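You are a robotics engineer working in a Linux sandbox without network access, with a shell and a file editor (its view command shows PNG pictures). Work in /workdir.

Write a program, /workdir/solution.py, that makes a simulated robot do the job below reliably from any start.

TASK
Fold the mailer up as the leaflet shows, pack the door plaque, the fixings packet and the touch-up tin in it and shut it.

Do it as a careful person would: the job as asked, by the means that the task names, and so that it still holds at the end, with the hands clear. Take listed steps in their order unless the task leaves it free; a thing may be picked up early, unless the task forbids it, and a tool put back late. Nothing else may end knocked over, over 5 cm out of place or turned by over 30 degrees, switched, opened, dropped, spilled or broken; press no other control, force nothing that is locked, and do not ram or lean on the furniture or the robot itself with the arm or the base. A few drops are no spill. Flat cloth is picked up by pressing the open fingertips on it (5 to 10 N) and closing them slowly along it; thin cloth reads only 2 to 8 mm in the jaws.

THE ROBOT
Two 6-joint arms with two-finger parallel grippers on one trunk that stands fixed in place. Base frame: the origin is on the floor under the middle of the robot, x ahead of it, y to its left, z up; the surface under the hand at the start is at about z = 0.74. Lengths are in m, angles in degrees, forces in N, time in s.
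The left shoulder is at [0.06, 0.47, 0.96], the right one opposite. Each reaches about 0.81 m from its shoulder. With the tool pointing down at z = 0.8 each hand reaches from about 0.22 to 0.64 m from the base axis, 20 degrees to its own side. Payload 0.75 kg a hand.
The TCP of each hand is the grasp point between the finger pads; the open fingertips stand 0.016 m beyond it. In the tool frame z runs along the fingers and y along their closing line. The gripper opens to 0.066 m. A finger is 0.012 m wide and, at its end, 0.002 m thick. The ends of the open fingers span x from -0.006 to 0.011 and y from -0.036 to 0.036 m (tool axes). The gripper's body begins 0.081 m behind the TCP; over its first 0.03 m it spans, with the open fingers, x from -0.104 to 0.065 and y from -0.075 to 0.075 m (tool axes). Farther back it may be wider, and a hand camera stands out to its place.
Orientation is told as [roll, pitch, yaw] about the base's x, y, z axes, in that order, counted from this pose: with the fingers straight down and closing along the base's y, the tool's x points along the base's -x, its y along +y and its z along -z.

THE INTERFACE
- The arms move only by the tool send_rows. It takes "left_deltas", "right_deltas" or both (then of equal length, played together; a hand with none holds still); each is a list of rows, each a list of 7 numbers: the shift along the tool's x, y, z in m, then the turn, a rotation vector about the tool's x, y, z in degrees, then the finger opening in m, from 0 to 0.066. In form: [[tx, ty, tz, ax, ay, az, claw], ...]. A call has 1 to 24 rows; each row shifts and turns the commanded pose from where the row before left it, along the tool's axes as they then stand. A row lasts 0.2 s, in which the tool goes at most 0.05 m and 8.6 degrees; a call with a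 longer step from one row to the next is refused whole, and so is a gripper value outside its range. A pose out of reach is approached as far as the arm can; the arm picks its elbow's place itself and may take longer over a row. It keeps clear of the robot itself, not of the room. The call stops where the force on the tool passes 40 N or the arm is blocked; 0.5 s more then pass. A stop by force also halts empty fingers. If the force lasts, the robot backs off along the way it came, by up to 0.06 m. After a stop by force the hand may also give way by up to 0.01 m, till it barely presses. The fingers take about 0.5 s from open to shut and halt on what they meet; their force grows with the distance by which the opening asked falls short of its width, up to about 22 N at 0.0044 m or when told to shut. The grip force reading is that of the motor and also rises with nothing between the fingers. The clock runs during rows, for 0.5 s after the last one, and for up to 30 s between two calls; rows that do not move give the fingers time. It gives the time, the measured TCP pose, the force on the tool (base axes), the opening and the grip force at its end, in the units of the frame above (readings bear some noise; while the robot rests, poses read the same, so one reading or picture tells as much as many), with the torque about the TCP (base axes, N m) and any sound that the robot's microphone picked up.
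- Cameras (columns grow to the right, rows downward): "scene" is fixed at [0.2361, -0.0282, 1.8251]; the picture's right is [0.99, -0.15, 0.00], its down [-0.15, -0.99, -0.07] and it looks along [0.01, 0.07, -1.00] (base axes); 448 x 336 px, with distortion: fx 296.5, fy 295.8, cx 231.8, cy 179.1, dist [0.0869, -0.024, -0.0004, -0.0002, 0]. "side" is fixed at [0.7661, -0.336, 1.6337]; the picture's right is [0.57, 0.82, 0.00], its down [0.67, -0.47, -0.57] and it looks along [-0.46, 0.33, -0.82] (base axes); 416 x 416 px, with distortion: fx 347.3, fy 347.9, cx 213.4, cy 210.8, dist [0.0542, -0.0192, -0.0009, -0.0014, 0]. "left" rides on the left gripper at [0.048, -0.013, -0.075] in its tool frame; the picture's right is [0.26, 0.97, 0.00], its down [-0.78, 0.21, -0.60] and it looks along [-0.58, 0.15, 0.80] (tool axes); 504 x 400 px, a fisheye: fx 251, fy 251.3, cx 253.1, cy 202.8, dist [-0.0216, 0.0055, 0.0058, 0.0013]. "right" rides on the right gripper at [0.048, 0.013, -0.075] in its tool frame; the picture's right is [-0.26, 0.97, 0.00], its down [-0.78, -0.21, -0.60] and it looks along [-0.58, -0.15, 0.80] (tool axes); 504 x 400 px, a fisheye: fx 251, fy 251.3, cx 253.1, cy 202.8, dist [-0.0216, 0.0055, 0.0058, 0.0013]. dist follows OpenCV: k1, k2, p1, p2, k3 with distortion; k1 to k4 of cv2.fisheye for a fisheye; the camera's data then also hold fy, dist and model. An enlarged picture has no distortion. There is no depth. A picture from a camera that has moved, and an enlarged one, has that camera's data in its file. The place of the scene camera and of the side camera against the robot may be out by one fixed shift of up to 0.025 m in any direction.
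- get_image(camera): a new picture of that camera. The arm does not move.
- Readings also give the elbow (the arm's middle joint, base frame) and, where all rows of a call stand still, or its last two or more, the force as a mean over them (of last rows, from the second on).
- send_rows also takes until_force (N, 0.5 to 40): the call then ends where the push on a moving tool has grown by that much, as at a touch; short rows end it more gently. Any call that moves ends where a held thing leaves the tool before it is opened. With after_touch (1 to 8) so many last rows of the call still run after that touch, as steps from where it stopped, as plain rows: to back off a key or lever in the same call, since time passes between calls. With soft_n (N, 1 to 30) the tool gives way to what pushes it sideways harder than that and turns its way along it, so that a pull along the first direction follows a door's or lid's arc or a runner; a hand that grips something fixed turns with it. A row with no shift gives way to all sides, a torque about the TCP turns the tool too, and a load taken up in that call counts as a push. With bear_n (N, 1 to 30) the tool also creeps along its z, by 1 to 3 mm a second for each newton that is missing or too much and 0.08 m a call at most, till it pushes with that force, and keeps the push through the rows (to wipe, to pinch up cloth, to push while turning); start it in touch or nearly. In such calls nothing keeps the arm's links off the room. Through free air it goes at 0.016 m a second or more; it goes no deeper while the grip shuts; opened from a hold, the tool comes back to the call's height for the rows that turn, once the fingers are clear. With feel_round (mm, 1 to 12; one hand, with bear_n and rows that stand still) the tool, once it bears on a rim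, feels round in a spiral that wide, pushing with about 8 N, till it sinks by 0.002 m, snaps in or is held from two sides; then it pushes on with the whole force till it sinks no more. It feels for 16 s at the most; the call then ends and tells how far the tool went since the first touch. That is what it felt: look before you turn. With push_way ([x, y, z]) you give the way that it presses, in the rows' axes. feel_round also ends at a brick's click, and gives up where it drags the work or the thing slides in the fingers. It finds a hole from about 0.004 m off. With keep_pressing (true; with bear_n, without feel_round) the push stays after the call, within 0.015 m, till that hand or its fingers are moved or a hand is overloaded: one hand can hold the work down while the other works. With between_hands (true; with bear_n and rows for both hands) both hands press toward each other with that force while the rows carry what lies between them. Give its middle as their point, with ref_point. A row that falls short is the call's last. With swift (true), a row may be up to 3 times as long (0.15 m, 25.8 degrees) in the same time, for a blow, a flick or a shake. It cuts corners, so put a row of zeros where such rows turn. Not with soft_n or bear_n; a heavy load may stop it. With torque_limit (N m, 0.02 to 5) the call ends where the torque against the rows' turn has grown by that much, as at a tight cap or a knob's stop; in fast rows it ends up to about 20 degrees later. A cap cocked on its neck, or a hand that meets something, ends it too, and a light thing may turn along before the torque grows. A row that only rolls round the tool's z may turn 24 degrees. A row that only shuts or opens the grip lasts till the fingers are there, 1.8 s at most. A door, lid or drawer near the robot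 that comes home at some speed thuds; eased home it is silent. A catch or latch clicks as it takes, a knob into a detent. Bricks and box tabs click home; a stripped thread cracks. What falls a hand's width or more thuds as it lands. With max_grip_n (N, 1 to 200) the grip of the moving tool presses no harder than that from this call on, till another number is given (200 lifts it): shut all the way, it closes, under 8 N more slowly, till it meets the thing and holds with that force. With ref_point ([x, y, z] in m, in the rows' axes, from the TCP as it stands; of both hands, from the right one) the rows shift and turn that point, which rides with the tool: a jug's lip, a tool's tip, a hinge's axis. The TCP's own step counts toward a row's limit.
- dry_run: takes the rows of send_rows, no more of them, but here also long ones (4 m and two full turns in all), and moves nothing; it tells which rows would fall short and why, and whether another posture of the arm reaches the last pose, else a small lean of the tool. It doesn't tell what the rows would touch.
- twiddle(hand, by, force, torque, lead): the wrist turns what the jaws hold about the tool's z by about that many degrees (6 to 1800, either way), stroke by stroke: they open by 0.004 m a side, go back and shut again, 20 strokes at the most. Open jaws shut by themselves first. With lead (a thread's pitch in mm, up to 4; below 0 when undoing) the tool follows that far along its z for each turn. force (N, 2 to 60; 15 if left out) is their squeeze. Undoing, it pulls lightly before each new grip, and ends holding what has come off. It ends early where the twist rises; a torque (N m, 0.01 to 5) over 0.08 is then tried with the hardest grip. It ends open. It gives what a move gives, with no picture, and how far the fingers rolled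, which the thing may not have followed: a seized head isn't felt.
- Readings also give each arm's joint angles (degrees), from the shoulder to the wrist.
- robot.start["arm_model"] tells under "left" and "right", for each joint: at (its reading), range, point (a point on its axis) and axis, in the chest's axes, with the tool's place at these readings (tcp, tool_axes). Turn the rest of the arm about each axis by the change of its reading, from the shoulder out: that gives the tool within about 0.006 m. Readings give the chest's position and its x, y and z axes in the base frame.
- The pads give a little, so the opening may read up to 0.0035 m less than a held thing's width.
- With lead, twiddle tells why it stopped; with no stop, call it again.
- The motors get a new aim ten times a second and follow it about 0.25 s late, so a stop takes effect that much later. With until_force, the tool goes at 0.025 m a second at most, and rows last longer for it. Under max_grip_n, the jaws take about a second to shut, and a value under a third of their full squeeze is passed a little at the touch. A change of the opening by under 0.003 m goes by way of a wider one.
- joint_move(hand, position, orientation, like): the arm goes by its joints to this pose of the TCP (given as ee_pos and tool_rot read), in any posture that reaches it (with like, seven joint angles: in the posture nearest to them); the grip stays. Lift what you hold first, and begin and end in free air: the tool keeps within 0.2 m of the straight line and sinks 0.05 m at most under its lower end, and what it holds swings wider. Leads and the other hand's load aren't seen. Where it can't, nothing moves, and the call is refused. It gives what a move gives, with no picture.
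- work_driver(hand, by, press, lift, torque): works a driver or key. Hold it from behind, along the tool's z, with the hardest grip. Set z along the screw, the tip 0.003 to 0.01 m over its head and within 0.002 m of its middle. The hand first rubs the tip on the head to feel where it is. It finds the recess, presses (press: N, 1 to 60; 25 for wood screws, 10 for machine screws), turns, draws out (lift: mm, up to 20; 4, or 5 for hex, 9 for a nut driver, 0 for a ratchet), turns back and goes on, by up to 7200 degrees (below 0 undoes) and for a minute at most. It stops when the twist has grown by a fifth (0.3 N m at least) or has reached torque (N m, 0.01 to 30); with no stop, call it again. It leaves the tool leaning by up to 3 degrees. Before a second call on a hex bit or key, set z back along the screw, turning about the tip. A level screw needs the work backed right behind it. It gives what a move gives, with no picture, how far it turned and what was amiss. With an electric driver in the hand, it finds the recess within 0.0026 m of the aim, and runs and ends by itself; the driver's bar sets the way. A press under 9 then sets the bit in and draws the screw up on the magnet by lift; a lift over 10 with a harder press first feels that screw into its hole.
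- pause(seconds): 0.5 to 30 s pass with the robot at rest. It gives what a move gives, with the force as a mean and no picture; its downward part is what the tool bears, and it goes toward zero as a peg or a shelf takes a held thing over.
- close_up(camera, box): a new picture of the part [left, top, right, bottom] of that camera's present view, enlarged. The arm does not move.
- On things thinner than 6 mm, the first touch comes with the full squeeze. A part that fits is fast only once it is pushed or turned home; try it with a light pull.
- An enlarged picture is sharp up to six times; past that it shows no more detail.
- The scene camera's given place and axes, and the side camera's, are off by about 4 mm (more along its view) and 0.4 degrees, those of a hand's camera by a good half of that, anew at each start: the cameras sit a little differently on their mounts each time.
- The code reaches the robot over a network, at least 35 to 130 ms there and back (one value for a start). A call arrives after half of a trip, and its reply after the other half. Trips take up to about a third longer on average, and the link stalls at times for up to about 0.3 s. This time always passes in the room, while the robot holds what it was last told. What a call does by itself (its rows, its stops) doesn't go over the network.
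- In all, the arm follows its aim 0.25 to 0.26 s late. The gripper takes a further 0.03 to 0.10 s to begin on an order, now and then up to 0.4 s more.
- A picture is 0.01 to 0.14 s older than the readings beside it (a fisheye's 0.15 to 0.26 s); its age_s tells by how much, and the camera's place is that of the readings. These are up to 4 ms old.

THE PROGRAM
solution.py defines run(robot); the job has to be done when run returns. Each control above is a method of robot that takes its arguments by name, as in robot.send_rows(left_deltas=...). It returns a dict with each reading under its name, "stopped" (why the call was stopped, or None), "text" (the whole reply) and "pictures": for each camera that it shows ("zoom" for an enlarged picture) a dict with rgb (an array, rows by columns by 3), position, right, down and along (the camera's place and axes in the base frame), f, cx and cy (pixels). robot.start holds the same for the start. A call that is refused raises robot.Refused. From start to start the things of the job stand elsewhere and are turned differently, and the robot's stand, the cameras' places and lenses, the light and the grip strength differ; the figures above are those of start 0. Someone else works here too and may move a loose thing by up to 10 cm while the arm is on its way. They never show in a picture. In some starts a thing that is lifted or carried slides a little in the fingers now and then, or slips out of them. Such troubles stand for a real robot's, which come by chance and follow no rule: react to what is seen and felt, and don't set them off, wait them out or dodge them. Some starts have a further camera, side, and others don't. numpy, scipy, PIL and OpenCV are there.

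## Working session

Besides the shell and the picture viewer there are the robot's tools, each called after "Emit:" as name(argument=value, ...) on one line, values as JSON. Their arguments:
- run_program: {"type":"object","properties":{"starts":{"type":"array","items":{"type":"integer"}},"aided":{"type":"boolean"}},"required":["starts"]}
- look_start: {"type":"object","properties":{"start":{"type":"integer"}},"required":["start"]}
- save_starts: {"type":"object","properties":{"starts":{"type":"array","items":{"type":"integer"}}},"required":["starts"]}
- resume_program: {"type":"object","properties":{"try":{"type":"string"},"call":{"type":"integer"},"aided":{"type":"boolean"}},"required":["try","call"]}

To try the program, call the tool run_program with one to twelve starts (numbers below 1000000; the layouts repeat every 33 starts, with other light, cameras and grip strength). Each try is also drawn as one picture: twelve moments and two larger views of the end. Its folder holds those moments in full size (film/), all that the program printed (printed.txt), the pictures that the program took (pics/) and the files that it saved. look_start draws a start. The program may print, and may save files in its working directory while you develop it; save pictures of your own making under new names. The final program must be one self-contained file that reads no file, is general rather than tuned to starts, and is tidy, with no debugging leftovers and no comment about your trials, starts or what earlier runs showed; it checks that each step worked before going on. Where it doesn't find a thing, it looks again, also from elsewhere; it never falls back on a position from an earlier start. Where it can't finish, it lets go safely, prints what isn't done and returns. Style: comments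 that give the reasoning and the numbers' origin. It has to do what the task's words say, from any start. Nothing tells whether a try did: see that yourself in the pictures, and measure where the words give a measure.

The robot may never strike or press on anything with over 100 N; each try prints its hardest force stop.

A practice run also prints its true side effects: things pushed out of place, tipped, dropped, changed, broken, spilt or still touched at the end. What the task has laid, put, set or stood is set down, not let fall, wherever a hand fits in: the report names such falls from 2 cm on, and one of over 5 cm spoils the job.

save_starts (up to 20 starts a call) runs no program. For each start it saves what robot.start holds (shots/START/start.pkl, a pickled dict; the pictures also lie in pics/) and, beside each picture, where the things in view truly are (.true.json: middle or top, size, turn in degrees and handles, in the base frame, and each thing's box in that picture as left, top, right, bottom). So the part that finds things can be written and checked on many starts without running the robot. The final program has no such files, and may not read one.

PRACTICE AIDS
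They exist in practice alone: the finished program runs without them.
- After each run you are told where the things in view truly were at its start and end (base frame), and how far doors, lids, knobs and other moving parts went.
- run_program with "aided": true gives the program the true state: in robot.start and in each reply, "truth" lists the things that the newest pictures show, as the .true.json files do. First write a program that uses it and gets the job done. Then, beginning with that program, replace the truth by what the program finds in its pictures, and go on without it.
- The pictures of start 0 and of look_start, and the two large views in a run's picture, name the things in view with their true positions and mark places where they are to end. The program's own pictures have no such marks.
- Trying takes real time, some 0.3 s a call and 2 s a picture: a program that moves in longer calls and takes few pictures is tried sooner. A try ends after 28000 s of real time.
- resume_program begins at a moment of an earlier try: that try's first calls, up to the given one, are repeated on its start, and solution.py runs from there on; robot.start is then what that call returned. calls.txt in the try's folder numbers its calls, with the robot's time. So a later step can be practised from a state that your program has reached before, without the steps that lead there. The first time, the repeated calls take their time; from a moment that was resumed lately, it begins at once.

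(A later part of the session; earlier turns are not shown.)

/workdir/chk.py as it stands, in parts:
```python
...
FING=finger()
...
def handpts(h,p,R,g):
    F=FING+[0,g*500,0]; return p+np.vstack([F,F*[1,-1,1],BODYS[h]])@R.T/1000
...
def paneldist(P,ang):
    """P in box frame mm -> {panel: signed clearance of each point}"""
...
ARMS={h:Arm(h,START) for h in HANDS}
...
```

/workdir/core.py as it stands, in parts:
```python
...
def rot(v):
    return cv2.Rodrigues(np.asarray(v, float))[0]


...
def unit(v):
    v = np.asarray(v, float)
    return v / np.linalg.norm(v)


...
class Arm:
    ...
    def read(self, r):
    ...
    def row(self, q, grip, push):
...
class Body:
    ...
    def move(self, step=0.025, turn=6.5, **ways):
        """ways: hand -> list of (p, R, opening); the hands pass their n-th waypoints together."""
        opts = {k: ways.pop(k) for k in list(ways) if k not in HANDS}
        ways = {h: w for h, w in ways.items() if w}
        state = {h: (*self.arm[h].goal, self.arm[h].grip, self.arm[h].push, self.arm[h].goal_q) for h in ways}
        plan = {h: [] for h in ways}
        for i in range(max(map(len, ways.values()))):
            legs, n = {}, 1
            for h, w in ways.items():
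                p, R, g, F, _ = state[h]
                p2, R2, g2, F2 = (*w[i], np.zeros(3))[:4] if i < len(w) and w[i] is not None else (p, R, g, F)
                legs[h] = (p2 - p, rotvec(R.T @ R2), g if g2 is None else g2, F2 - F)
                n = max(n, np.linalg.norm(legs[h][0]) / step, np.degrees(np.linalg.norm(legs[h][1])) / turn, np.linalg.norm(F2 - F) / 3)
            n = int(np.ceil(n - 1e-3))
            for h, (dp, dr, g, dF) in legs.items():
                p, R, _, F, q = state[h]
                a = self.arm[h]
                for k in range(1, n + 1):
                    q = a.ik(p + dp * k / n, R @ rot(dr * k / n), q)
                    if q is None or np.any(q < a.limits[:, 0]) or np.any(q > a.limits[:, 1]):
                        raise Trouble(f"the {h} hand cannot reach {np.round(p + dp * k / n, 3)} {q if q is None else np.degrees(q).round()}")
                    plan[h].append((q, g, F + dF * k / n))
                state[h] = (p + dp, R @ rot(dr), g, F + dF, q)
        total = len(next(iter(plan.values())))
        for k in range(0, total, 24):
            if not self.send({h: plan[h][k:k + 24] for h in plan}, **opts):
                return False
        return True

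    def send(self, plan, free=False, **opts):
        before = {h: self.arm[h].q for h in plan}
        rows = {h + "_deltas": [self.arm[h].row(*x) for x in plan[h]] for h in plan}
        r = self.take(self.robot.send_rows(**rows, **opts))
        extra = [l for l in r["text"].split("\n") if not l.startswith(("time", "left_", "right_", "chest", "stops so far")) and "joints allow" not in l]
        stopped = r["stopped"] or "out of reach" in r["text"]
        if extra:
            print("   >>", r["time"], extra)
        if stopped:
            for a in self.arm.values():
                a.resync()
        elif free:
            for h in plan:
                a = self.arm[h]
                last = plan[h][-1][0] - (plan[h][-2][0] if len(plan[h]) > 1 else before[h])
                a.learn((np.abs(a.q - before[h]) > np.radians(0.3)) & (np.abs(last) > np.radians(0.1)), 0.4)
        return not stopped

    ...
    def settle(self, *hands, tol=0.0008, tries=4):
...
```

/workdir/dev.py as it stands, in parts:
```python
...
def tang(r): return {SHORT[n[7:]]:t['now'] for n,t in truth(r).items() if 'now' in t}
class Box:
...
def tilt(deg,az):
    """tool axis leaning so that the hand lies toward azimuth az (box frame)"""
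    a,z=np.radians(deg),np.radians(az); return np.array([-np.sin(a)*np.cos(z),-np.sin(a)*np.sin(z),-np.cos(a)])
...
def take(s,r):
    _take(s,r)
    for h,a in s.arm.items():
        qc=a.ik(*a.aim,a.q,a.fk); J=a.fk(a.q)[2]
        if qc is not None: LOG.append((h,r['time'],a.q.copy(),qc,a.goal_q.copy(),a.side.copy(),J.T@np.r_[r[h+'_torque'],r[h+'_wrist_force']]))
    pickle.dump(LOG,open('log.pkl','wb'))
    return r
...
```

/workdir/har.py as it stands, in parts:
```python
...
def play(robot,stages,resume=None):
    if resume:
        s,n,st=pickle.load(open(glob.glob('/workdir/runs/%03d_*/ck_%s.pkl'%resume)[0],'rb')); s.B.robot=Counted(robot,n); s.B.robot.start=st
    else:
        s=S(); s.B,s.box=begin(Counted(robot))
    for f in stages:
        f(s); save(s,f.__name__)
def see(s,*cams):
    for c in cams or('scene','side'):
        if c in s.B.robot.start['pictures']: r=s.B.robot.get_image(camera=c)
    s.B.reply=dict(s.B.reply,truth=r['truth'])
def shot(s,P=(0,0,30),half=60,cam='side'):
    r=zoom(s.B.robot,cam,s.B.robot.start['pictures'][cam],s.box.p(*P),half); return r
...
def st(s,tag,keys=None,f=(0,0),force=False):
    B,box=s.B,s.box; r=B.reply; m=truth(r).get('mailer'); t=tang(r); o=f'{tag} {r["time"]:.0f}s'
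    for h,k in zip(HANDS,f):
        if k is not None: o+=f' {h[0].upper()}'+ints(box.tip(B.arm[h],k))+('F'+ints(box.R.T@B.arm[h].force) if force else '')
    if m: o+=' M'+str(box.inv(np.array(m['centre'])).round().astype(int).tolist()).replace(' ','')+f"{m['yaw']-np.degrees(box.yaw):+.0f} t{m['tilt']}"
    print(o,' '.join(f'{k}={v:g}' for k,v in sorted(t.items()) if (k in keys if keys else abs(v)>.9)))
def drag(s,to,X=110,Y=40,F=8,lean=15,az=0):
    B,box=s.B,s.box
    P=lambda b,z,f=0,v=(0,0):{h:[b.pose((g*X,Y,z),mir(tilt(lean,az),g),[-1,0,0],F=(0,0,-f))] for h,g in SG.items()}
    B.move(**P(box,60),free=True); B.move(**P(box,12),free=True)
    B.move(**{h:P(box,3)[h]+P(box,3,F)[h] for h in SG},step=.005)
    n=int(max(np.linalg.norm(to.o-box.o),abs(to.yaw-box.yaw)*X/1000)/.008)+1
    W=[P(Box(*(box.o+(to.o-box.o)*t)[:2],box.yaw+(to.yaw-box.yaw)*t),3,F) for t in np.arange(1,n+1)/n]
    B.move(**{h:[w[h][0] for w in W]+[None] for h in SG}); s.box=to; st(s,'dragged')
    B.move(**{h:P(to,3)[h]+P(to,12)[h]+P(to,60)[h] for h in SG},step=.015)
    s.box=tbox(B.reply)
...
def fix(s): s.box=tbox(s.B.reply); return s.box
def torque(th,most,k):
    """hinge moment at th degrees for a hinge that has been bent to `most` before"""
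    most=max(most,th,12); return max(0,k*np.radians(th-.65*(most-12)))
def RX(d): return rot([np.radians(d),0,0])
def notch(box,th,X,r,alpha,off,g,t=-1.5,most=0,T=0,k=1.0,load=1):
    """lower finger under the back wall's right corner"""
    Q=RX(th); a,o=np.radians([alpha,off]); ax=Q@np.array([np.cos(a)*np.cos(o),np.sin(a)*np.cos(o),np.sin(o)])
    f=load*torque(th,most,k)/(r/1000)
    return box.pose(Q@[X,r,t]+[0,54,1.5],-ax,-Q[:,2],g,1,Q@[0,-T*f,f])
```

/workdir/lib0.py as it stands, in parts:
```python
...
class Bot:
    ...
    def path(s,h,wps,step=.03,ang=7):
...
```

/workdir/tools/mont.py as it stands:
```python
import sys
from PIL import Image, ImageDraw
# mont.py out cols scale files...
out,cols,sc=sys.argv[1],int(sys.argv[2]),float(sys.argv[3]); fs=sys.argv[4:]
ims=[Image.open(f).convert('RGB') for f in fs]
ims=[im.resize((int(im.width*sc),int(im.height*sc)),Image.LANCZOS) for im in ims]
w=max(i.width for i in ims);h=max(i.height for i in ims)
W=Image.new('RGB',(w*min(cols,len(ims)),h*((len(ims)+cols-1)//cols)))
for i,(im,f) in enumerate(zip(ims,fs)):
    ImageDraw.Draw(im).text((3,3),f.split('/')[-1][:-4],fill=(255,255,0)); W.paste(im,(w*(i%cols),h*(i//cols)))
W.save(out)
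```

```bash
cd /workdir; cat >> chk.py <<'E'
def ori(lean,az,roll):
    """tool z, y: leaning toward az; roll=0: fingers close along the level line across the lean, camera up; 90: closing in the lean's plane"""
    z=tilt(lean,az); a=np.radians(az); y0=np.array([np.sin(a),-np.cos(a),0]); return z,rot(z*np.radians(roll))@y0
def solve(h,p,R):
    a=ARMS[h]; best=None
    for q0 in (a.q,a.q+[0,.3,0,.8,-.5,0],a.q+[0,.3,0,-.8,-.5,0]):
        q=a.ik(p,R,q0)
        if q is None: continue
        q=(q+np.pi)%(2*np.pi)-np.pi
        if q[4]<0: q=q+[0,0,0,np.pi,-2*q[4],np.pi]; q=(q+np.pi)%(2*np.pi)-np.pi
        return q
HGT=np.r_[16.3-FING[:,2],16.3-FING[:,2]]
def margins(box,h,pose,angs,others=(),skip=()):
    p,R,g=pose[:3]; W=handpts(h,p,R,g); P=(W-box.o)@box.R*1000; n=2*len(FING); m={}
    m['table']=P[n:,2].min()-6; m['ftable']=((P[:n,2]-min(P[:n][HGT<3,2].min(),3))/np.maximum(HGT,1))[HGT>10].min()*100
    m['stand']=np.maximum(W[:,0]-.21,W[:,2]-.85).min()*1000
    far=np.r_[HGT>14,np.ones(len(P)-n,bool)]; w=np.r_[np.clip(50/np.maximum(HGT,1),1,3),np.ones(len(P)-n)]
    for ang in angs:
        for k,d in paneldist(P[far],ang).items():
            if k not in skip: m[k]=min(m.get(k,99),((d-(0 if True else 2))*w[far]).min())
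    for O in others: m['hand']=min(m.get('hand',99),O.query(P)[0].min()-8)
    return m,P
def jm(h,pose):
    q=solve(h,*pose[:2]); a=ARMS[h]
    if q is None: return {'ik':-99},None
    d=np.degrees(q); lim=np.degrees(a.limits)
    return {'shoulder':(66-d[1])*2,'elbow':d[2]-35,'wrist':min(d[4]-10,120-d[4])*2,'roll':165-abs(d[5]),'fore':150-abs(d[3])},d
def best(box,h,tip,angs,g=0,finger=0,others=(),skip=(),leans=range(0,65,10),azs=range(0,360,15),rolls=range(0,360,30),top=4,cond=None):
    out=[]; trees=[cKDTree(O) for O in others]
    for l in leans:
        for az in (azs if l else list(azs)[:1]):
            for r in rolls:
                z,y=ori(l,az,r)
                if cond and not cond(z,y): continue
                pose=box.pose(tip,z,y,g,finger); W=handpts(h,*pose[:3])
                if W[2*len(FING):,2].min()<TABLE+.005 or np.maximum(W[:,0]-.205,W[:,2]-.845).min()<0: continue
                m,P=margins(box,h,pose,angs,trees,skip); out.append([min(m.values()),l,az,r,m,pose])
    out.sort(key=lambda o:-o[0]); res=[]
    for o in out:
        if len(res)>=top and o[0]<res[top-1][0]: break
        j,q=jm(h,o[5]); o[4].update(j); o[0]=min(o[4].values()); res.append(o+[q]); res.sort(key=lambda o:-o[0])
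    for o in res[:top]: print(f'  {h} {tip} lean {o[1]} az {o[2]} roll {o[3]}:',' '.join(f'{k}={v:.0f}' for k,v in sorted(o[4].items(),key=lambda kv:kv[1])[:4]),None if o[6] is None else o[6].round().astype(int).tolist())
    return res
def pts(box,h,pose): return (handpts(h,*pose[:3])-box.o)@box.R*1000
def report(box,h,pose,angs,tag='',others=(),skip=()):
    m,P=margins(box,h,pose,angs,[cKDTree(O) for O in others],skip); j,q=jm(h,pose); m.update(j)
    print(tag,h,' '.join(f'{k}={v:.0f}' for k,v in sorted(m.items(),key=lambda kv:kv[1])[:5]),None if q is None else q.round().astype(int).tolist()); return P
E
cat > /tmp/c1.py <<'E'
import sys; sys.path.insert(0,'/workdir')
from chk import *
from har import *
box=Box(.305,-.025,np.radians(-108))
O=[pts(box,'right',notch(box,th,76,58,al,off,.036)) for th,al,off in((60,30,0),(97,30,-12))]
t=time.time()
for tip in((50,25,6),(50,5,6),(35,10,6)):
    best(box,'left',tip,[{'back':97,'lid':5}],others=O,skip=('floor',),leans=(30,38,45),azs=range(180,290,15),top=2)
print(time.time()-t)
E
python3 /tmp/c1.py
```

```text
  left (50, 25, 6) lean 30 az 210 roll 210: lid=0 tuck=3 back=9 wingR=15 [62, 48, 80, 19, 24, 118]
  left (50, 25, 6) lean 30 az 210 roll 30: lid=0 tuck=3 back=9 wingR=12 [63, 48, 79, 18, 25, -60]
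  left (50, 5, 6) lean 38 az 195 roll 270: lid=-0 wingL=2 back=5 tuck=6 [59, 47, 86, 57, 24, 8]
  left (50, 5, 6) lean 38 az 195 roll 330: lid=-1 back=-0 tuck=0 wingL=9 [60, 47, 86, 56, 24, -51]
  left (35, 10, 6) lean 30 az 210 roll 210: lid=0 stand=7 tuck=18 back=20 [62, 45, 87, 23, 21, 115]
  left (35, 10, 6) lean 30 az 210 roll 30: lid=0 stand=5 tuck=17 wrist=23 [63, 45, 86, 21, 21, -63]
19.165041208267212
```

```bash
cd /workdir; cat > /tmp/c1.py <<'E'
import sys; sys.path.insert(0,'/workdir')
from chk import *
from har import *
for box in(Box(.39,-.02,np.radians(-92)),Box(.405,-.02,np.radians(-92))):
  O=[]
  for th,X,r,al,off,t in((28,112,76,28,20,-9),(28,76,57,28,20,-9),(40,76,58,30,10,-3),(50,76,58,32,3,-1.5),(65,76,58,34,-5,-1.5),(85,76,58,36,-12,-1.5),(100,76,58,36,-18,-1.5),(115,76,58,36,-22,-1.5)):
    O.append(report(box,'right',notch(box,th,X,r,al,off,.036,t),[{'back':th,'lid':5}],th))
for tip in((50,-15,6),(40,-25,6)):
    best(box,'left',tip,[{'back':115,'lid':5}],others=O[-2:],skip=('floor',),leans=(42,50,55),azs=range(210,290,10),rolls=(0,30,150,180,210,330),top=2)
E
python3 /tmp/c1.py; python3 tools/mont.py view/a.png 2 1.5 shots/27/pics/000_scene.png shots/27/pics/000_side.png
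```

```text
28 right wingR=4 table=17 shoulder=23 innerR=41 elbow=41 [18, 54, 76, 68, 67, 116]
28 right wingR=-2 earBR=-1 table=8 back=10 lid=16 [23, 55, 76, 71, 64, 116]
40 right earBR=-2 wingR=-1 back=2 lid=10 table=13 [22, 54, 78, 74, 68, 104]
50 right wingR=-1 earBR=2 back=4 lid=9 table=10 [22, 53, 79, 73, 70, 95]
65 right wingR=1 earBR=9 back=10 table=12 lid=13 [23, 51, 82, 71, 69, 83]
85 right wingR=3 earBR=15 back=15 lid=17 table=22 [25, 44, 91, 70, 61, 67]
100 right wingR=5 earBR=19 back=19 lid=22 table=28 [27, 41, 97, 71, 55, 54]
115 right wingR=-1 earBR=22 back=22 lid=25 table=28 [29, 37, 105, 76, 46, 38]
28 right wingR=4 table=17 shoulder=18 elbow=36 innerR=41 [18, 57, 71, 67, 69, 119]
28 right wingR=-2 earBR=-1 table=8 back=10 lid=16 [22, 58, 71, 70, 65, 119]
40 right earBR=-2 wingR=-1 back=2 lid=10 table=13 [21, 57, 73, 72, 69, 106]
50 right wingR=-1 earBR=2 back=4 lid=9 table=10 [21, 56, 74, 72, 71, 98]
65 right wingR=1 earBR=9 back=10 table=12 lid=13 [22, 53, 78, 70, 70, 86]
85 right wingR=3 earBR=15 back=15 lid=17 table=22 [24, 46, 87, 69, 62, 69]
100 right wingR=5 earBR=19 back=19 lid=22 table=28 [26, 42, 93, 69, 56, 56]
115 right wingR=-1 earBR=22 back=22 lid=25 table=28 [28, 38, 101, 74, 47, 40]
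  left (50, -15, 6) lean 42 az 250 roll 210: table=5 lid=13 front=17 stand=17 [68, 55, 72, -57, 35, -121]
  left (50, -15, 6) lean 42 az 260 roll 210: table=5 stand=11 lid=14 shoulder=15 [70, 59, 64, -52, 46, -118]
  left (40, -25, 6) lean 42 az 240 roll 30: tuck=5 lid=6 wingR=13 table=15 [67, 50, 81, -62, 25, 57]
  left (40, -25, 6) lean 42 az 240 roll 210: table=5 lid=12 front=13 stand=17 [67, 50, 82, -65, 25, -120]
```

View /workdir/view/a.png

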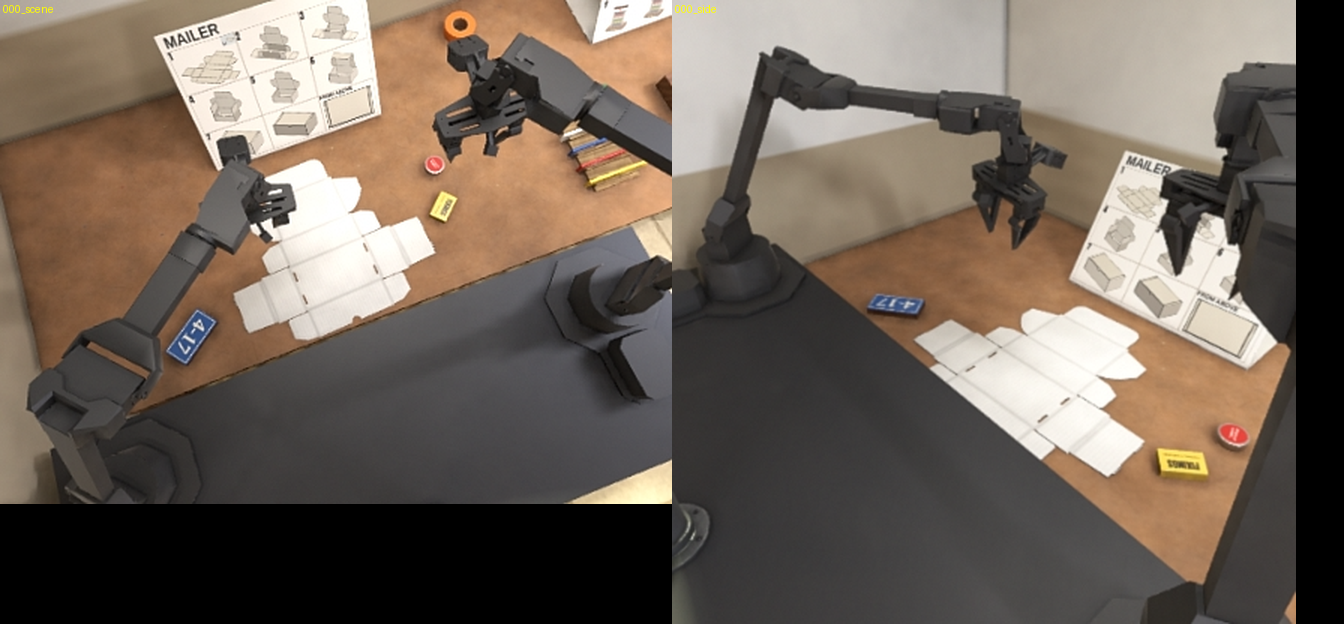

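```bash
cd /workdir; cat >> har.py <<'E'
def ori(lean,az,roll):
    z=tilt(lean,az); a=np.radians(az); y0=np.array([np.sin(a),-np.cos(a),0]); return z,rot(z*np.radians(roll))@y0
def goto(s,to,tol=.008):
    for i in range(3):
        if np.linalg.norm(to.o-s.box.o)<tol and abs(to.yaw-s.box.yaw)<.045: break
        drag(s,Box(*(to.o+.07*(to.o-s.box.o))[:2],to.yaw+.2*(to.yaw-s.box.yaw)),Y=40 if min(to.o[0],s.box.o[0])<.34 else 0)
    print('at',s.box.o.round(3).tolist(),round(np.degrees(s.box.yaw),1))
E
cat > stages.py <<'E'
from har import *
u=unit([.348,.937,0]); E=np.array([112,205.9,0])
def place(s): goto(s,Box(.30,-.025,np.radians(-110)))
def P(s,th,d,l=15,N=0,up=0,z=None,t=-1):
    Q=RX(th); p=Q@(E+u*d-[0,54,-t])+[0,54,1.5]
    if z is not None: p[2]=z
    return s.box.pose(p,tilt(l,69.6),-u,.04,-1,-N*Q@u+up*Q[:,2])
def H1(s,h,F=0): return s.box.pose((54,38,h),tilt(30,215),[-.6,.8,0],F=(0,0,-F))
def hold1(s):
    B=s.B
    B.move(left=[H1(s,60),H1(s,30)],right=[P(s,0,8,5,z=60),P(s,0,8,5,z=30)],free=True); see(s)
    B.move(left=[H1(s,12)],right=[P(s,0,8,5,z=12)],free=True); B.settle('left','right'); B.move(left=[H1(s,6),H1(s,6,14),None],step=.003); st(s,'held',force=True); s.h=H1(s,6,14); fix(s)
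K=('back','lid','wingR','earBR','front')
def back1(s):
    B=s.B; p=lambda tag:st(s,tag,K,f=(None,-1)); N,l=12,5
    B.move(right=[P(s,0,5,l,z=4),P(s,0,4,l,z=0),P(s,0,4,l,z=0,up=-3),None,P(s,0,-1,l,z=0,N=N,up=-2),None,P(s,0,-1,l,z=0,N=N,up=-6),None],step=.004); p('dig')
    B.move(right=[P(s,t,-1,l+t/2,N=N,up=1+t/20) for t in(0,3,6,9,12,15,18,21,24,27)]+[None]*5); p('up')
    B.move(right=[P(s,t,-1,l+t/2,N=N*t/27) for t in(22,17,12,8)]+[P(s,7,8,10)]); p('let go')
def back2(s):
    B=s.B; p=lambda tag:st(s,tag,K,f=(None,-1))
    B.move(right=[P(s,0,10,35,z=8),P(s,0,6,35,z=1),P(s,0,6,35,z=1,up=-3),None,P(s,0,-7,35,z=1,up=-2,N=2),None],step=.006); p('under')
    A=lambda t,most=0:P(s,t,-7,38,t=-3,up=torque(t,most,1)/.145)
    B.move(right=[A(t) for t in range(4,31,4)]); p(30)
    B.move(right=[A(t) for t in range(34,59,4)]+[None]*10); p(58)
    B.move(right=[A(t,58) for t in range(54,25,-4)]+[P(s,27,25,38,t=-8)]); p('rest')
    B.move(left=[H1(s,6),H1(s,60),s.box.pose((-110,0,90),tilt(15,180),[-1,0,0])],right=[P(s,33,50,30),s.box.pose((170,100,150),tilt(15,0),[-1,0,0]),s.box.pose((110,0,90),tilt(15,0),[-1,0,0])]); fix(s)
def out(s): goto(s,Box(.40,-.02,np.radians(-92)))
def H2(s,h,F=0): return s.box.pose((50,-15,h),*ori(40,245,30),F=(0,0,-F))
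def back3(s):
    B=s.B; p=lambda tag:st(s,tag,K,f=(0,1),force=True); r0=tang(B.reply)['back']; most=r0/.65+12
    def A(th,X=76,r=58,t=-1.5,load=1,m=most):
        al,off=[np.interp(th,[28,40,50,65,85,100,115],v) for v in([28,30,32,34,35,35,34],[20,10,3,-5,-12,-17,-20])]
        return notch(s.box,th,X,r,al,off,.036,t,m,.3*(th>60),load=load)
    B.move(left=[H2(s,60),H2(s,30)],right=[A(r0,150,85,40,0),A(r0,125,80,-6,0)],free=True); see(s)
    B.move(left=[H2(s,14)],right=[A(r0,112,76,-9,0)],free=True); B.settle('left','right'); B.move(left=[H2(s,7),H2(s,7,16),None],step=.003); fix(s); p('held')
    B.move(right=[A(r0,76,57,-9,0),None],step=.008); p('in')
    for a in(45,65,85,100,115):
        B.move(right=[A(t,t=np.interp(t,[r0,50],[-9,-1.5])) for t in np.linspace(r0 if a==45 else a0,a,5)[1:]]); a0=a; p(a)
    B.move(right=[A(t,m=115) for t in np.linspace(115,65,11)[1:]]+[A(64,76,58,-6,0),A(64,125,84,-6,0)]); p('rest')
E
cat > solution.py <<'E'
import sys; sys.path.insert(0,'/workdir')
from stages import *
def run(robot): play(robot,[place,hold1,back1,back2,out,back3])
E
```

```text
(no output)
```

Emit:
run_program(starts=[27], aided=true)

```text
start 27: the program ran to its end; ended at 95 s after 51 calls; force stops 1, the hardest at 40 N; side effects: mailer is still touched; picture: runs/041_start27/film.png
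truly, at the start (base frame, m): mailer middle [0.324, -0.002, 0.741], turned -87.0 degrees; door plaque middle [0.3, 0.336, 0.748], turned 127.0 degrees; mailer inside top [0.328, -0.002, 0.743], turned -87.0 degrees; fixings packet middle [0.381, -0.291, 0.748], turned 132.0 degrees; touch-up tin middle [0.486, -0.314, 0.748], turned -162.0 degrees; mailer left back ear middle [0.403, 0.116, 0.741], turned to 0.0 degrees (shut 90.0, open 0.0); mailer left lid wing middle [0.49, 0.112, 0.741], turned to 0.0 degrees (shut 90.0, open 0.0); mailer left outer wall middle [0.317, 0.124, 0.741], turned to -0.0 degrees (shut 90.0, open 0.0); mailer left wall top middle [0.316, 0.16, 0.741], turned to 0.0 degrees (shut 90.0, open 0.0); mailer back wall middle [0.41, 0.002, 0.741], turned to -0.0 degrees (shut 90.0, open 0.0); mailer left inner wall middle [0.314, 0.195, 0.741], turned to 0.0 degrees (shut 90.0, open 0.0); mailer lid middle [0.495, 0.006, 0.741], turned to -0.0 degrees (shut 90.0, open 0.0); mailer left front ear middle [0.233, 0.107, 0.741], turned to -0.0 degrees (shut 90.0, open 0.0); mailer tuck flap middle [0.576, 0.011, 0.741], turned to -0.0 degrees (shut 90.0, open 0.0); mailer front wall middle [0.238, -0.006, 0.741], turned to 0.0 degrees (shut 90.0, open 0.0); mailer right back ear middle [0.414, -0.111, 0.741], turned to 0.0 degrees (shut 90.0, open 0.0)
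truly, at the end (base frame, m): mailer middle [0.395, -0.022, 0.741], turned -93.0 degrees; door plaque middle [0.3, 0.336, 0.748], turned 127.0 degrees; mailer inside top [0.399, -0.022, 0.743], turned -93.0 degrees; fixings packet middle [0.387, -0.296, 0.748], turned 122.0 degrees; touch-up tin middle [0.486, -0.314, 0.748], turned -162.0 degrees; mailer right lid wing middle [0.513, -0.135, 0.834], turned to -10.5 degrees (shut 90.0, open 0.0); mailer right back ear middle [0.457, -0.14, 0.769], turned to -0.0 degrees (shut 90.0, open 0.0); mailer front wall middle [0.309, -0.017, 0.742], turned to 0.1 degrees (shut 90.0, open 0.0); mailer right outer wall middle [0.388, -0.148, 0.741], turned to 0.0 degrees (shut 90.0, open 0.0); mailer right front ear middle [0.303, -0.13, 0.742], turned to 0.1 degrees (shut 90.0, open 0.0); mailer back wall middle [0.465, -0.026, 0.77], turned to 61.0 degrees (shut 90.0, open 0.0); mailer right wall top middle [0.385, -0.183, 0.742], turned to 0.6 degrees (shut 90.0, open 0.0); mailer right inner wall middle [0.383, -0.219, 0.742], turned to -0.1 degrees (shut 90.0, open 0.0); mailer lid middle [0.516, -0.029, 0.837], turned to -13.2 degrees (shut 90.0, open 0.0); mailer left front ear middle [0.317, 0.097, 0.742], turned to 0.1 degrees (shut 90.0, open 0.0); mailer left outer wall middle [0.403, 0.104, 0.742], turned to 0.0 degrees (shut 90.0, open 0.0)
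truly, parts that move: mailer left back ear turns from 90 (shut) to 0 (open) degrees: 0 at the start, 0 to 0.1 on the way, 0 at the end; mailer left lid wing turns from 90 (shut) to 0 (open) degrees: 0 at the start, 0 to 0.1 on the way, 0.1 at the end; mailer left outer wall turns from 90 (shut) to 0 (open) degrees: -0 at the start, -0 to -0 on the way, 0 at the end; mailer left wall top turns from 90 (shut) to 0 (open) degrees: 0 at the start, 0 to 0.6 on the way, 0.6 at the end; mailer back wall turns from 90 (shut) to 0 (open) degrees: -0 at the start, -0 to 133 on the way, 61 at the end; mailer left inner wall turns from 90 (shut) to 0 (open) degrees: 0 at the start, -0.1 to 0 on the way, -0.1 at the end; mailer lid turns from 90 (shut) to 0 (open) degrees: -0 at the start, -32.6 to 27.7 on the way, -13.2 at the end; mailer left front ear turns from 90 (shut) to 0 (open) degrees: -0 at the start, -0 to 0.1 on the way, 0.1 at the end
dragged 9s L[-116,39,3] R[111,45,3] M[-3,6,1]+4 t0 
at [0.305, -0.026, 0.74] -111.4
== place call 6
held 22s L[56,38,6]F[14,16,21] R[107,195,14]F[11,-7,3] M[0,0,1]+0 t0 
== hold1 call 15
dig 26s R[111,205,1] M[0,0,1]+0 t0 back=0 earBR=0.1 front=0.1 lid=-0 wingR=-0
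up 30s R[110,183,70] M[0,-1,1]+0 t0 back=9.1 earBR=0.1 front=0.1 lid=27.7 wingR=14.5
let go 32s R[113,211,20] M[-1,-2,1]+0 t0 back=0 earBR=0.1 front=0.1 lid=6.3 wingR=-1.3
== back1 call 18
under 35s R[108,201,2] M[-1,-2,1]+0 t0 back=0 earBR=0.1 front=0.1 lid=6.3 wingR=-1.3
30 37s R[109,181,66] M[-1,-2,1]+0 t0 back=14.4 earBR=0.1 front=0.1 lid=20.7 wingR=10
58 41s R[108,131,121] M[-1,-2,1]+0 t0 back=43.4 earBR=0.1 front=0.1 lid=21.4 wingR=11.8
rest 44s R[120,212,73] M[-1,-2,1]+0 t0 back=17.7 earBR=0.1 front=0.1 lid=9.9 wingR=1.4
== back2 call 24
   >> 57.0 ['stopped in row 10 (right hand): the force on the tool passed its limit at 40 N (the readings are from after the stop); the commanded pose is now the measured one']
dragged 57s L[-100,13,4] R[114,-27,4] M[1,-46,2]-12 t0 back=16 wingR=1.3
dragged 65s L[-103,-12,3] R[113,-12,3] M[6,-7,1]+0 t0 earBR=-1.2
at [0.398, -0.021, 0.74] -92.4
== out call 34
held 81s L[53,-18,7]F[13,7,24] R[111,129,14]F[10,-13,15] M[0,0,1]+0 t0 back=15.3 earBR=-1.2 front=0.1 lid=8.7 wingR=1.2
in 83s L[53,-18,7]F[11,7,23] R[82,117,14]F[8,15,15] M[0,0,1]+0 t0 back=17.6 earBR=-1.2 front=0.1 lid=8.7 wingR=2.6
45 86s L[53,-19,7]F[8,4,25] R[72,88,39]F[-8,20,-17] M[0,0,1]+0 t0 back=49.9 earBR=1.4 front=0.1 lid=-1.9 wingR=-4.2
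65 87s L[53,-19,7]F[7,4,26] R[72,68,50]F[-3,24,-13] M[0,0,1]+0 t0 back=74.7 earBR=1.4 front=0.1 lid=-15 wingR=-15.9
85 89s L[53,-20,7]F[8,2,26] R[72,47,52]F[-5,26,-11] M[0,-1,1]-1 t0 back=97.6 earBR=1.4 front=0.1 lid=-20.7 wingR=-26.3
100 90s L[53,-20,7]F[7,0,28] R[73,32,48]F[-5,26,-11] M[0,-2,1]-1 t0 back=114.7 earBR=1.4 front=0.1 lid=-26.8 wingR=-31.6
115 92s L[54,-22,7]F[7,1,28] R[75,15,42]F[-6,23,-7] M[1,-3,1]-1 t0 back=133 earBR=0.1 front=0.1 lid=-32.6 wingR=-34.8
rest 95s L[54,-22,7]F[7,1,26] R[125,91,73]F[-6,14,-9] M[1,-3,1]-1 t0 back=61.8 earBR=-0 front=0.1 lid=-13.2 wingR=-10.5
== back3 call 51
```

```bash
cd /workdir; cat > /tmp/c1.py <<'E'
import sys; sys.path.insert(0,'/workdir')
from chk import *
from har import *
box=Box(.398,-.021,np.radians(-92.4)); a=ARMS['right']
for th,tip,true in((45,(72,88,39),49.9),(65,(72,68,50),74.7),(85,(72,47,52),97.6),(100,(73,32,48),114.7),(115,(75,15,42),133)):
    al,off=[np.interp(th,[28,40,50,65,85,100,115],v) for v in([28,30,32,34,35,35,34],[20,10,3,-5,-12,-17,-20])]
    t=np.interp(th,[15.3,50],[-9,-1.5]); p=notch(box,th,76,58,al,off,.036,t,35.5,.3*(th>60)); q=solve('right',*p[:2]); _,R,J=a.fk(q)
    Jt=J[3:]+np.cross(J[:3].T,R@TIP).T; C=box.R.T@Jt@np.diag(1/STIFFNESS)@Jt.T@box.R*1000
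    goal=RX(th)@[76,58,t]+[0,54,1.5]; dev=np.array(tip)-goal; F=box.R.T@p[3]
    print(th,'FF',F,'disp',C@F,'dev',dev,'F true',F-np.linalg.solve(C,dev),'normal',RX(true)[:,2]@(F-np.linalg.solve(C,dev)))
print(C)
E
python3 /tmp/c1.py; python3 tools/mont.py view/a.png 3 1 runs/041*/film/0[5-9]*.png runs/041*/film/1[01]*.png
```

```text
45 FF [ 0.   -5.01  5.01] disp [-6.67 -6.22  7.9 ] dev [-4.   -8.84 -1.69] F true [-0.27 -0.08  4.13] normal 2.721124360551396
65 FF [ 0.   -9.5   1.39] disp [ -7.51 -17.39  -3.26] dev [ -4.   -11.87  -3.43] F true [-0.88 -2.78  0.71] normal 2.8698248029208773
85 FF [ -0.   -11.55  -2.39] disp [ -6.17 -24.19 -12.33] dev [ -4.   -13.55  -7.15] F true [ 0.95 -5.58 -0.51] normal 5.594708562580601
100 FF [ -0.   -12.01  -6.04] disp [ -3.77 -27.78 -19.52] dev [ -3.   -13.41 -10.88] F true [ 2.97 -7.85 -0.92] normal 7.517442508896859
115 FF [  0.   -11.27 -10.04] disp [ -0.37 -29.19 -26.3 ] dev [ -1.   -15.85 -12.7 ] F true [ 0.02 -4.84 -5.54] normal 7.3176080642605
[[ 1.13  0.59 -0.63]
 [ 0.59  2.    0.67]
 [-0.63  0.67  1.87]]
```

```bash
cd /workdir; python3 - <<'E'
t=open('stages.py').read()
t=t[:t.index('def back3')]+'''def back3(s):
    B=s.B; p=lambda tag:st(s,tag,K,f=(None,1)); r0=tang(B.reply)['back']; most=r0/.65+12
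    def A(th,X=76,r=58,t=-1.5,load=1,m=most):
        al,off=[np.interp(th,[15,28,40,50,65,85,100,115,145],v) for v in([26,28,30,32,34,35,35,34,32],[25,20,10,3,-5,-14,-22,-30,-42])]
        return notch(s.box,th,X,r,al,off,.036,t,m,.3*(th>60),.48,load=load)
    B.move(left=[H2(s,60),H2(s,30)],right=[A(r0,150,85,40,0),A(r0,125,80,-6,0)],free=True); see(s)
    B.move(left=[H2(s,14)],right=[A(r0,112,76,-9,0)],free=True); B.settle('left','right'); B.move(left=[H2(s,7),H2(s,7,14),None],step=.003); fix(s); p('held')
    B.move(right=[A(r0,76,57,-9,0),None],step=.008); p('in')
    for a in(45,85,115,130,145):
        B.move(right=[A(t,t=np.interp(t,[r0,50],[-9,-1.5])) for t in np.linspace(r0 if a==45 else a0,a,7)[1:]]); a0=a; p(a); print(B.arm['right'].opening)
        if a in(115,145): shot(s,(40,30,80),90); shot(s,(40,30,80),50,'scene')
    B.take(B.robot.pause(seconds=3)); p('held')
    B.move(right=[A(t,m=145) for t in np.linspace(145,105,7)[1:]]); p(105)
    B.move(right=[A(t,m=145) for t in np.linspace(105,84,4)[1:]]+[A(84,76,58,-6,0),A(84,135,90,-6,0)]); p('rest')
'''
open('stages.py','w').write(t)
E
sed -i 's/play(robot.*/play(robot,[back3],(41,"out"))/' solution.py
```

```text
(no output)
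```

Emit:
resume_program(try="041_start27", call=34, aided=true)

```text
start 27: the program ran to its end; ended at 98 s after 23 calls; force stops 1, the hardest at 40 N; side effects: mailer is still touched; picture: runs/042_start27/film.png
truly, at the start (base frame, m): mailer middle [0.324, -0.002, 0.741], turned -87.0 degrees; door plaque middle [0.3, 0.336, 0.748], turned 127.0 degrees; mailer inside top [0.328, -0.002, 0.743], turned -87.0 degrees; fixings packet middle [0.381, -0.291, 0.748], turned 132.0 degrees; touch-up tin middle [0.486, -0.314, 0.748], turned -162.0 degrees; mailer left back ear middle [0.403, 0.116, 0.741], turned to 0.0 degrees (shut 90.0, open 0.0); mailer left lid wing middle [0.49, 0.112, 0.741], turned to 0.0 degrees (shut 90.0, open 0.0); mailer left outer wall middle [0.317, 0.124, 0.741], turned to -0.0 degrees (shut 90.0, open 0.0); mailer left wall top middle [0.316, 0.16, 0.741], turned to 0.0 degrees (shut 90.0, open 0.0); mailer back wall middle [0.41, 0.002, 0.741], turned to -0.0 degrees (shut 90.0, open 0.0); mailer left inner wall middle [0.314, 0.195, 0.741], turned to 0.0 degrees (shut 90.0, open 0.0); mailer lid middle [0.495, 0.006, 0.741], turned to -0.0 degrees (shut 90.0, open 0.0); mailer left front ear middle [0.233, 0.107, 0.741], turned to -0.0 degrees (shut 90.0, open 0.0); mailer tuck flap middle [0.576, 0.011, 0.741], turned to -0.0 degrees (shut 90.0, open 0.0); mailer front wall middle [0.238, -0.006, 0.741], turned to 0.0 degrees (shut 90.0, open 0.0); mailer right back ear middle [0.414, -0.111, 0.741], turned to 0.0 degrees (shut 90.0, open 0.0)
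truly, at the end (base frame, m): mailer middle [0.374, -0.031, 0.741], turned -101.0 degrees; door plaque middle [0.3, 0.336, 0.748], turned 127.0 degrees; mailer inside top [0.378, -0.032, 0.743], turned -101.0 degrees; fixings packet middle [0.388, -0.299, 0.748], turned 127.0 degrees; touch-up tin middle [0.487, -0.313, 0.748], turned -163.0 degrees; mailer front wall middle [0.289, -0.015, 0.742], turned to 0.2 degrees (shut 90.0, open 0.0); mailer right front ear middle [0.269, -0.127, 0.742], turned to 0.0 degrees (shut 90.0, open 0.0); mailer right outer wall middle [0.35, -0.155, 0.742], turned to 0.0 degrees (shut 90.0, open 0.0); mailer right wall top middle [0.343, -0.19, 0.742], turned to 0.5 degrees (shut 90.0, open 0.0); mailer right inner wall middle [0.337, -0.225, 0.742], turned to 0.0 degrees (shut 90.0, open 0.0); mailer back wall middle [0.457, -0.047, 0.751], turned to 17.7 degrees (shut 90.0, open 0.0); mailer right back ear middle [0.431, -0.154, 0.764], turned to 36.5 degrees (shut 90.0, open 0.0); mailer left front ear middle [0.312, 0.096, 0.742], turned to 0.1 degrees (shut 90.0, open 0.0); mailer left outer wall middle [0.397, 0.092, 0.742], turned to 0.0 degrees (shut 90.0, open 0.0); mailer left back ear middle [0.477, 0.065, 0.751], turned to 0.1 degrees (shut 90.0, open 0.0); mailer right lid wing middle [0.513, -0.166, 0.786], turned to 1.2 degrees (shut 90.0, open 0.0)
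truly, parts that move: mailer left back ear turns from 90 (shut) to 0 (open) degrees: 0 at the start, 0 to 0.1 on the way, 0.1 at the end; mailer left lid wing turns from 90 (shut) to 0 (open) degrees: 0 at the start, 0 to 0.1 on the way, 0 at the end; mailer left outer wall turns from 90 (shut) to 0 (open) degrees: -0 at the start, -0 to -0 on the way, 0 at the end; mailer left wall top turns from 90 (shut) to 0 (open) degrees: 0 at the start, 0 to 0.8 on the way, 0.8 at the end; mailer back wall turns from 90 (shut) to 0 (open) degrees: -0 at the start, -0 to 43.4 on the way, 17.7 at the end; mailer left inner wall turns from 90 (shut) to 0 (open) degrees: 0 at the start, -0.1 to 0 on the way, -0.1 at the end; mailer lid turns from 90 (shut) to 0 (open) degrees: -0 at the start, -0 to 28.8 on the way, 9.4 at the end; mailer left front ear turns from 90 (shut) to 0 (open) degrees: -0 at the start, -0 to 0.1 on the way, 0.1 at the end
held 79s R[112,106,5] M[0,0,1]-0 t0 back=15.4 earBR=-1.2 front=0.2 lid=9.5 wingR=1.3
in 82s R[105,59,8] M[-1,0,1]-0 t0 back=21.1 earBR=19.6 front=0.2 lid=9.5 wingR=1.3
45 84s R[100,35,45] M[-1,0,1]-0 t0 back=17.7 earBR=42.7 front=0.2 lid=9.4 wingR=1.3
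0.0359
85 85s R[94,-9,54] M[-1,0,1]-0 t0 back=17.7 earBR=36.6 front=0.2 wingR=1.3
0.0359
115 87s R[93,-39,43] M[-1,0,1]-0 t0 back=17.7 earBR=36.6 front=0.2 lid=9.4
0.0359
130 89s R[92,-49,36] M[-1,0,1]-0 t0 back=17.7 earBR=36.6 front=0.2 lid=9.4
0.0359
145 91s R[93,-57,23] M[-1,0,1]-0 t0 back=17.7 earBR=36.6 front=0.2 lid=9.4
0.0359
held 95s R[93,-58,24] M[-1,0,1]-0 t0 back=17.7 earBR=36.6 front=0.2 lid=9.4
105 96s R[91,-18,53] M[-1,0,1]-0 t0 back=17.7 earBR=36.5 front=0.2 wingR=1.2
rest 98s R[156,2,92] M[-2,0,1]-0 t0 back=17.7 earBR=36.5 front=0.2 wingR=1.2
== back3 call 57
```

```bash
cd /workdir; python3 - <<'E'
t=open('har.py').read()
t=t.replace("def drag(s,to,X=110,Y=40,F=8","def drag(s,to,X=110,Y=40,F=5.5").replace("X/1000)/.008)+1","X/1000)/.006)+1").replace("s.box=to; st(s,'dragged')","s.box=to; st(s,'dragged',force=True)")
t=t.replace("s.B.robot.start=st\n","s.B.robot.start=st\n        d=max(np.abs(np.array(robot.start[h+'_ee_pos'])-s.B.reply[h+'_ee_pos']).max() for h in HANDS)\n        if d>.001: print('RESUME MISMATCH',d)\n")
open('har.py','w').write(t)
t=open('stages.py').read()
t=t.replace("torque(t,most,1)/.145","torque(t,most,.4)/.145").replace("range(34,59,4)]+[None]*10); p(58)","range(34,71,4)]+[None]*10); p(70)").replace("B.move(right=[A(t,58) for t in range(54,25,-4)]+[P(s,27,25,38,t=-8)])","B.move(right=[A(t,70) for t in range(66,33,-4)]+[P(s,33,25,38,t=-8)])").replace("P(s,33,50,30)","P(s,40,50,30)")
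open('stages.py','w').write(t)
E
sed -i 's/play(robot.*/play(robot,[back2,out,back3],(41,"back1"))/' solution.py
```

```text
(no output)
```

Emit:
resume_program(try="041_start27", call=18, aided=true)

```text
start 27: the program crashed; ended at 61 s after 12 calls; force stops 0; side effects: none; picture: runs/043_start27/film.png
truly, at the start (base frame, m): mailer middle [0.324, -0.002, 0.741], turned -87.0 degrees; door plaque middle [0.3, 0.336, 0.748], turned 127.0 degrees; mailer inside top [0.328, -0.002, 0.743], turned -87.0 degrees; fixings packet middle [0.381, -0.291, 0.748], turned 132.0 degrees; touch-up tin middle [0.486, -0.314, 0.748], turned -162.0 degrees; mailer left back ear middle [0.403, 0.116, 0.741], turned to 0.0 degrees (shut 90.0, open 0.0); mailer left lid wing middle [0.49, 0.112, 0.741], turned to 0.0 degrees (shut 90.0, open 0.0); mailer left outer wall middle [0.317, 0.124, 0.741], turned to -0.0 degrees (shut 90.0, open 0.0); mailer left wall top middle [0.316, 0.16, 0.741], turned to 0.0 degrees (shut 90.0, open 0.0); mailer back wall middle [0.41, 0.002, 0.741], turned to -0.0 degrees (shut 90.0, open 0.0); mailer left inner wall middle [0.314, 0.195, 0.741], turned to 0.0 degrees (shut 90.0, open 0.0); mailer lid middle [0.495, 0.006, 0.741], turned to -0.0 degrees (shut 90.0, open 0.0); mailer left front ear middle [0.233, 0.107, 0.741], turned to -0.0 degrees (shut 90.0, open 0.0); mailer tuck flap middle [0.576, 0.011, 0.741], turned to -0.0 degrees (shut 90.0, open 0.0); mailer front wall middle [0.238, -0.006, 0.741], turned to 0.0 degrees (shut 90.0, open 0.0); mailer right back ear middle [0.414, -0.111, 0.741], turned to 0.0 degrees (shut 90.0, open 0.0)
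truly, at the end (base frame, m): mailer middle [0.405, -0.021, 0.742], turned -91.0 degrees; door plaque middle [0.3, 0.336, 0.748], turned 127.0 degrees; mailer inside top [0.409, -0.021, 0.743], turned -91.0 degrees; fixings packet middle [0.383, -0.293, 0.748], turned 128.0 degrees; touch-up tin middle [0.486, -0.314, 0.748], turned -162.0 degrees; mailer right back ear middle [0.486, -0.136, 0.753], turned to 0.1 degrees (shut 90.0, open 0.0); mailer left back ear middle [0.49, 0.092, 0.753], turned to 0.1 degrees (shut 90.0, open 0.0); mailer left outer wall middle [0.407, 0.105, 0.742], turned to 0.0 degrees (shut 90.0, open 0.0); mailer right outer wall middle [0.403, -0.147, 0.742], turned to -0.0 degrees (shut 90.0, open 0.0); mailer left wall top middle [0.407, 0.141, 0.742], turned to 1.0 degrees (shut 90.0, open 0.0); mailer right wall top middle [0.402, -0.183, 0.742], turned to 0.6 degrees (shut 90.0, open 0.0); mailer right lid wing middle [0.563, -0.129, 0.792], turned to 1.3 degrees (shut 90.0, open 0.0); mailer left inner wall middle [0.408, 0.176, 0.742], turned to -0.1 degrees (shut 90.0, open 0.0); mailer left lid wing middle [0.566, 0.083, 0.792], turned to 0.0 degrees (shut 90.0, open 0.0); mailer right inner wall middle [0.402, -0.218, 0.742], turned to 0.1 degrees (shut 90.0, open 0.0); mailer back wall middle [0.489, -0.022, 0.753], turned to 21.3 degrees (shut 90.0, open 0.0)
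truly, parts that move: mailer left back ear turns from 90 (shut) to 0 (open) degrees: 0 at the start, 0 to 0.1 on the way, 0.1 at the end; mailer left lid wing turns from 90 (shut) to 0 (open) degrees: 0 at the start, 0 to 0.1 on the way, 0 at the end; mailer left outer wall turns from 90 (shut) to 0 (open) degrees: -0 at the start, -0 to -0 on the way, 0 at the end; mailer left wall top turns from 90 (shut) to 0 (open) degrees: 0 at the start, 0 to 1 on the way, 1 at the end; mailer back wall turns from 90 (shut) to 0 (open) degrees: -0 at the start, -0 to 54.6 on the way, 21.3 at the end; mailer left inner wall turns from 90 (shut) to 0 (open) degrees: 0 at the start, -0.1 to 0 on the way, -0.1 at the end; mailer lid turns from 90 (shut) to 0 (open) degrees: -0 at the start, -0 to 28.8 on the way, 10.5 at the end; mailer left front ear turns from 90 (shut) to 0 (open) degrees: -0 at the start, -0 to 0.1 on the way, 0.1 at the end
under 35s R[108,200,2] M[-1,-2,1]+0 t0 back=0 earBR=0.1 front=0.2 lid=6.7 wingR=-1.3
30 37s R[110,181,64] M[-1,-2,1]+0 t0 back=13.5 earBR=0.1 front=0.2 lid=21.1 wingR=9.7
70 41s R[110,106,134] M[-1,-2,1]+0 t0 back=54.6 earBR=0.1 front=0.2 lid=21.9 wingR=11
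rest 44s R[120,204,91] M[-1,-2,1]+0 t0 back=23.2 earBR=0.1 front=0.2 lid=10.5 wingR=1.4
== back2 call 24
dragged 59s L[-108,37,3]F[-5,-8,15] R[110,36,3]F[11,-18,18] M[1,-5,2]-3 t0 back=21.3 topL=1 wingR=1.3
at [0.405, -0.021, 0.74] -90.9
== out call 29
Traceback (most recent call last):
  File "solution.py", line 3, in run
    def run(robot): play(robot,[back2,out,back3],(41,"back1"))
                    ~~~~^^^^^^^^^^^^^^^^^^^^^^^^^^^^^^^^^^^^^^
  File "/workdir/har.py", line 24, in play
    f(s); save(s,f.__name__)
    ~^^^
  File "/workdir/stages.py", line 34, in back3
    B.move(left=[H2(s,60),H2(s,30)],right=[A(r0,150,85,40,0),A(r0,125,80,-6,0)],free=True); see(s)
    ~~~~~~^^^^^^^^^^^^^^^^^^^^^^^^^^^^^^^^^^^^^^^^^^^^^^^^^^^^^^^^^^^^^^^^^^^^^^^^^^^^^^^^
  File "/workdir/core.py", line 226, in move
    if not self.send({h: plan[h][k:k + 24] for h in plan}, **opts):
           ~~~~~~~~~^^^^^^^^^^^^^^^^^^^^^^^^^^^^^^^^^^^^^^^^^^^^^^
  File "/workdir/core.py", line 233, in send
    r = self.take(self.robot.send_rows(**rows, **opts))
                  ~~~~~~~~~~~~~~~~~~~~^^^^^^^^^^^^^^^^
  File "/workdir/har.py", line 10, in g
    s.n+=1; return f(**a)
                   ~^^^^^
Refused: row 1 steps farther than a row can; nothing moved
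```

```bash
cd /workdir; python3 - <<'E'
t=open('core.py').read()
t=t.replace('''        total = len(next(iter(plan.values())))
        for k in range(0, total, 24):
            if not self.send({h: plan[h][k:k + 24] for h in plan}, **opts):
                return False
        return True
''','''        return self.send(plan, **opts)
''')
t=t.replace('''        rows = {h + "_deltas": [self.arm[h].row(*x) for x in plan[h]] for h in plan}
        r = self.take(self.robot.send_rows(**rows, **opts))
        extra = [l for l in r["text"].split("\\n") if not l.startswith(("time", "left_", "right_", "chest", "stops so far")) and "joints allow" not in l]
        stopped = r["stopped"] or "out of reach" in r["text"]
        if extra:
            print("   >>", r["time"], extra)
''','''        rows = {h: [] for h in plan}
        for steps in zip(*plan.values()):
            new = [np.array(self.arm[h].row(*x)) for h, x in zip(plan, steps)]
            n = int(1 + max(max(np.linalg.norm(d[:3]) / 0.048, np.linalg.norm(d[3:6]) / 8.4) for d in new))
            for h, d in zip(plan, new):
                rows[h] += [[*(d[:3] @ rot(np.radians(d[3:6]) * k / n) / n).tolist(), *(d[3:6] / n).tolist(), float(d[6])] for k in range(n)]
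        for k in range(0, max(map(len, rows.values())), 24):
            r = self.take(self.robot.send_rows(**{h + "_deltas": rows[h][k:k + 24] for h in rows}, **opts))
            extra = [l for l in r["text"].split("\\n") if not l.startswith(("time", "left_", "right_", "chest", "stops so far")) and "joints allow" not in l]
            stopped = r["stopped"] or "out of reach" in r["text"]
            if extra:
                print("   >>", r["time"], extra)
            if stopped:
                break
''')
open('core.py','w').write(t)
E
sed -i 's/play(robot.*/play(robot,[back3],(43,"out"))/' solution.py
```

```text
(no output)
```

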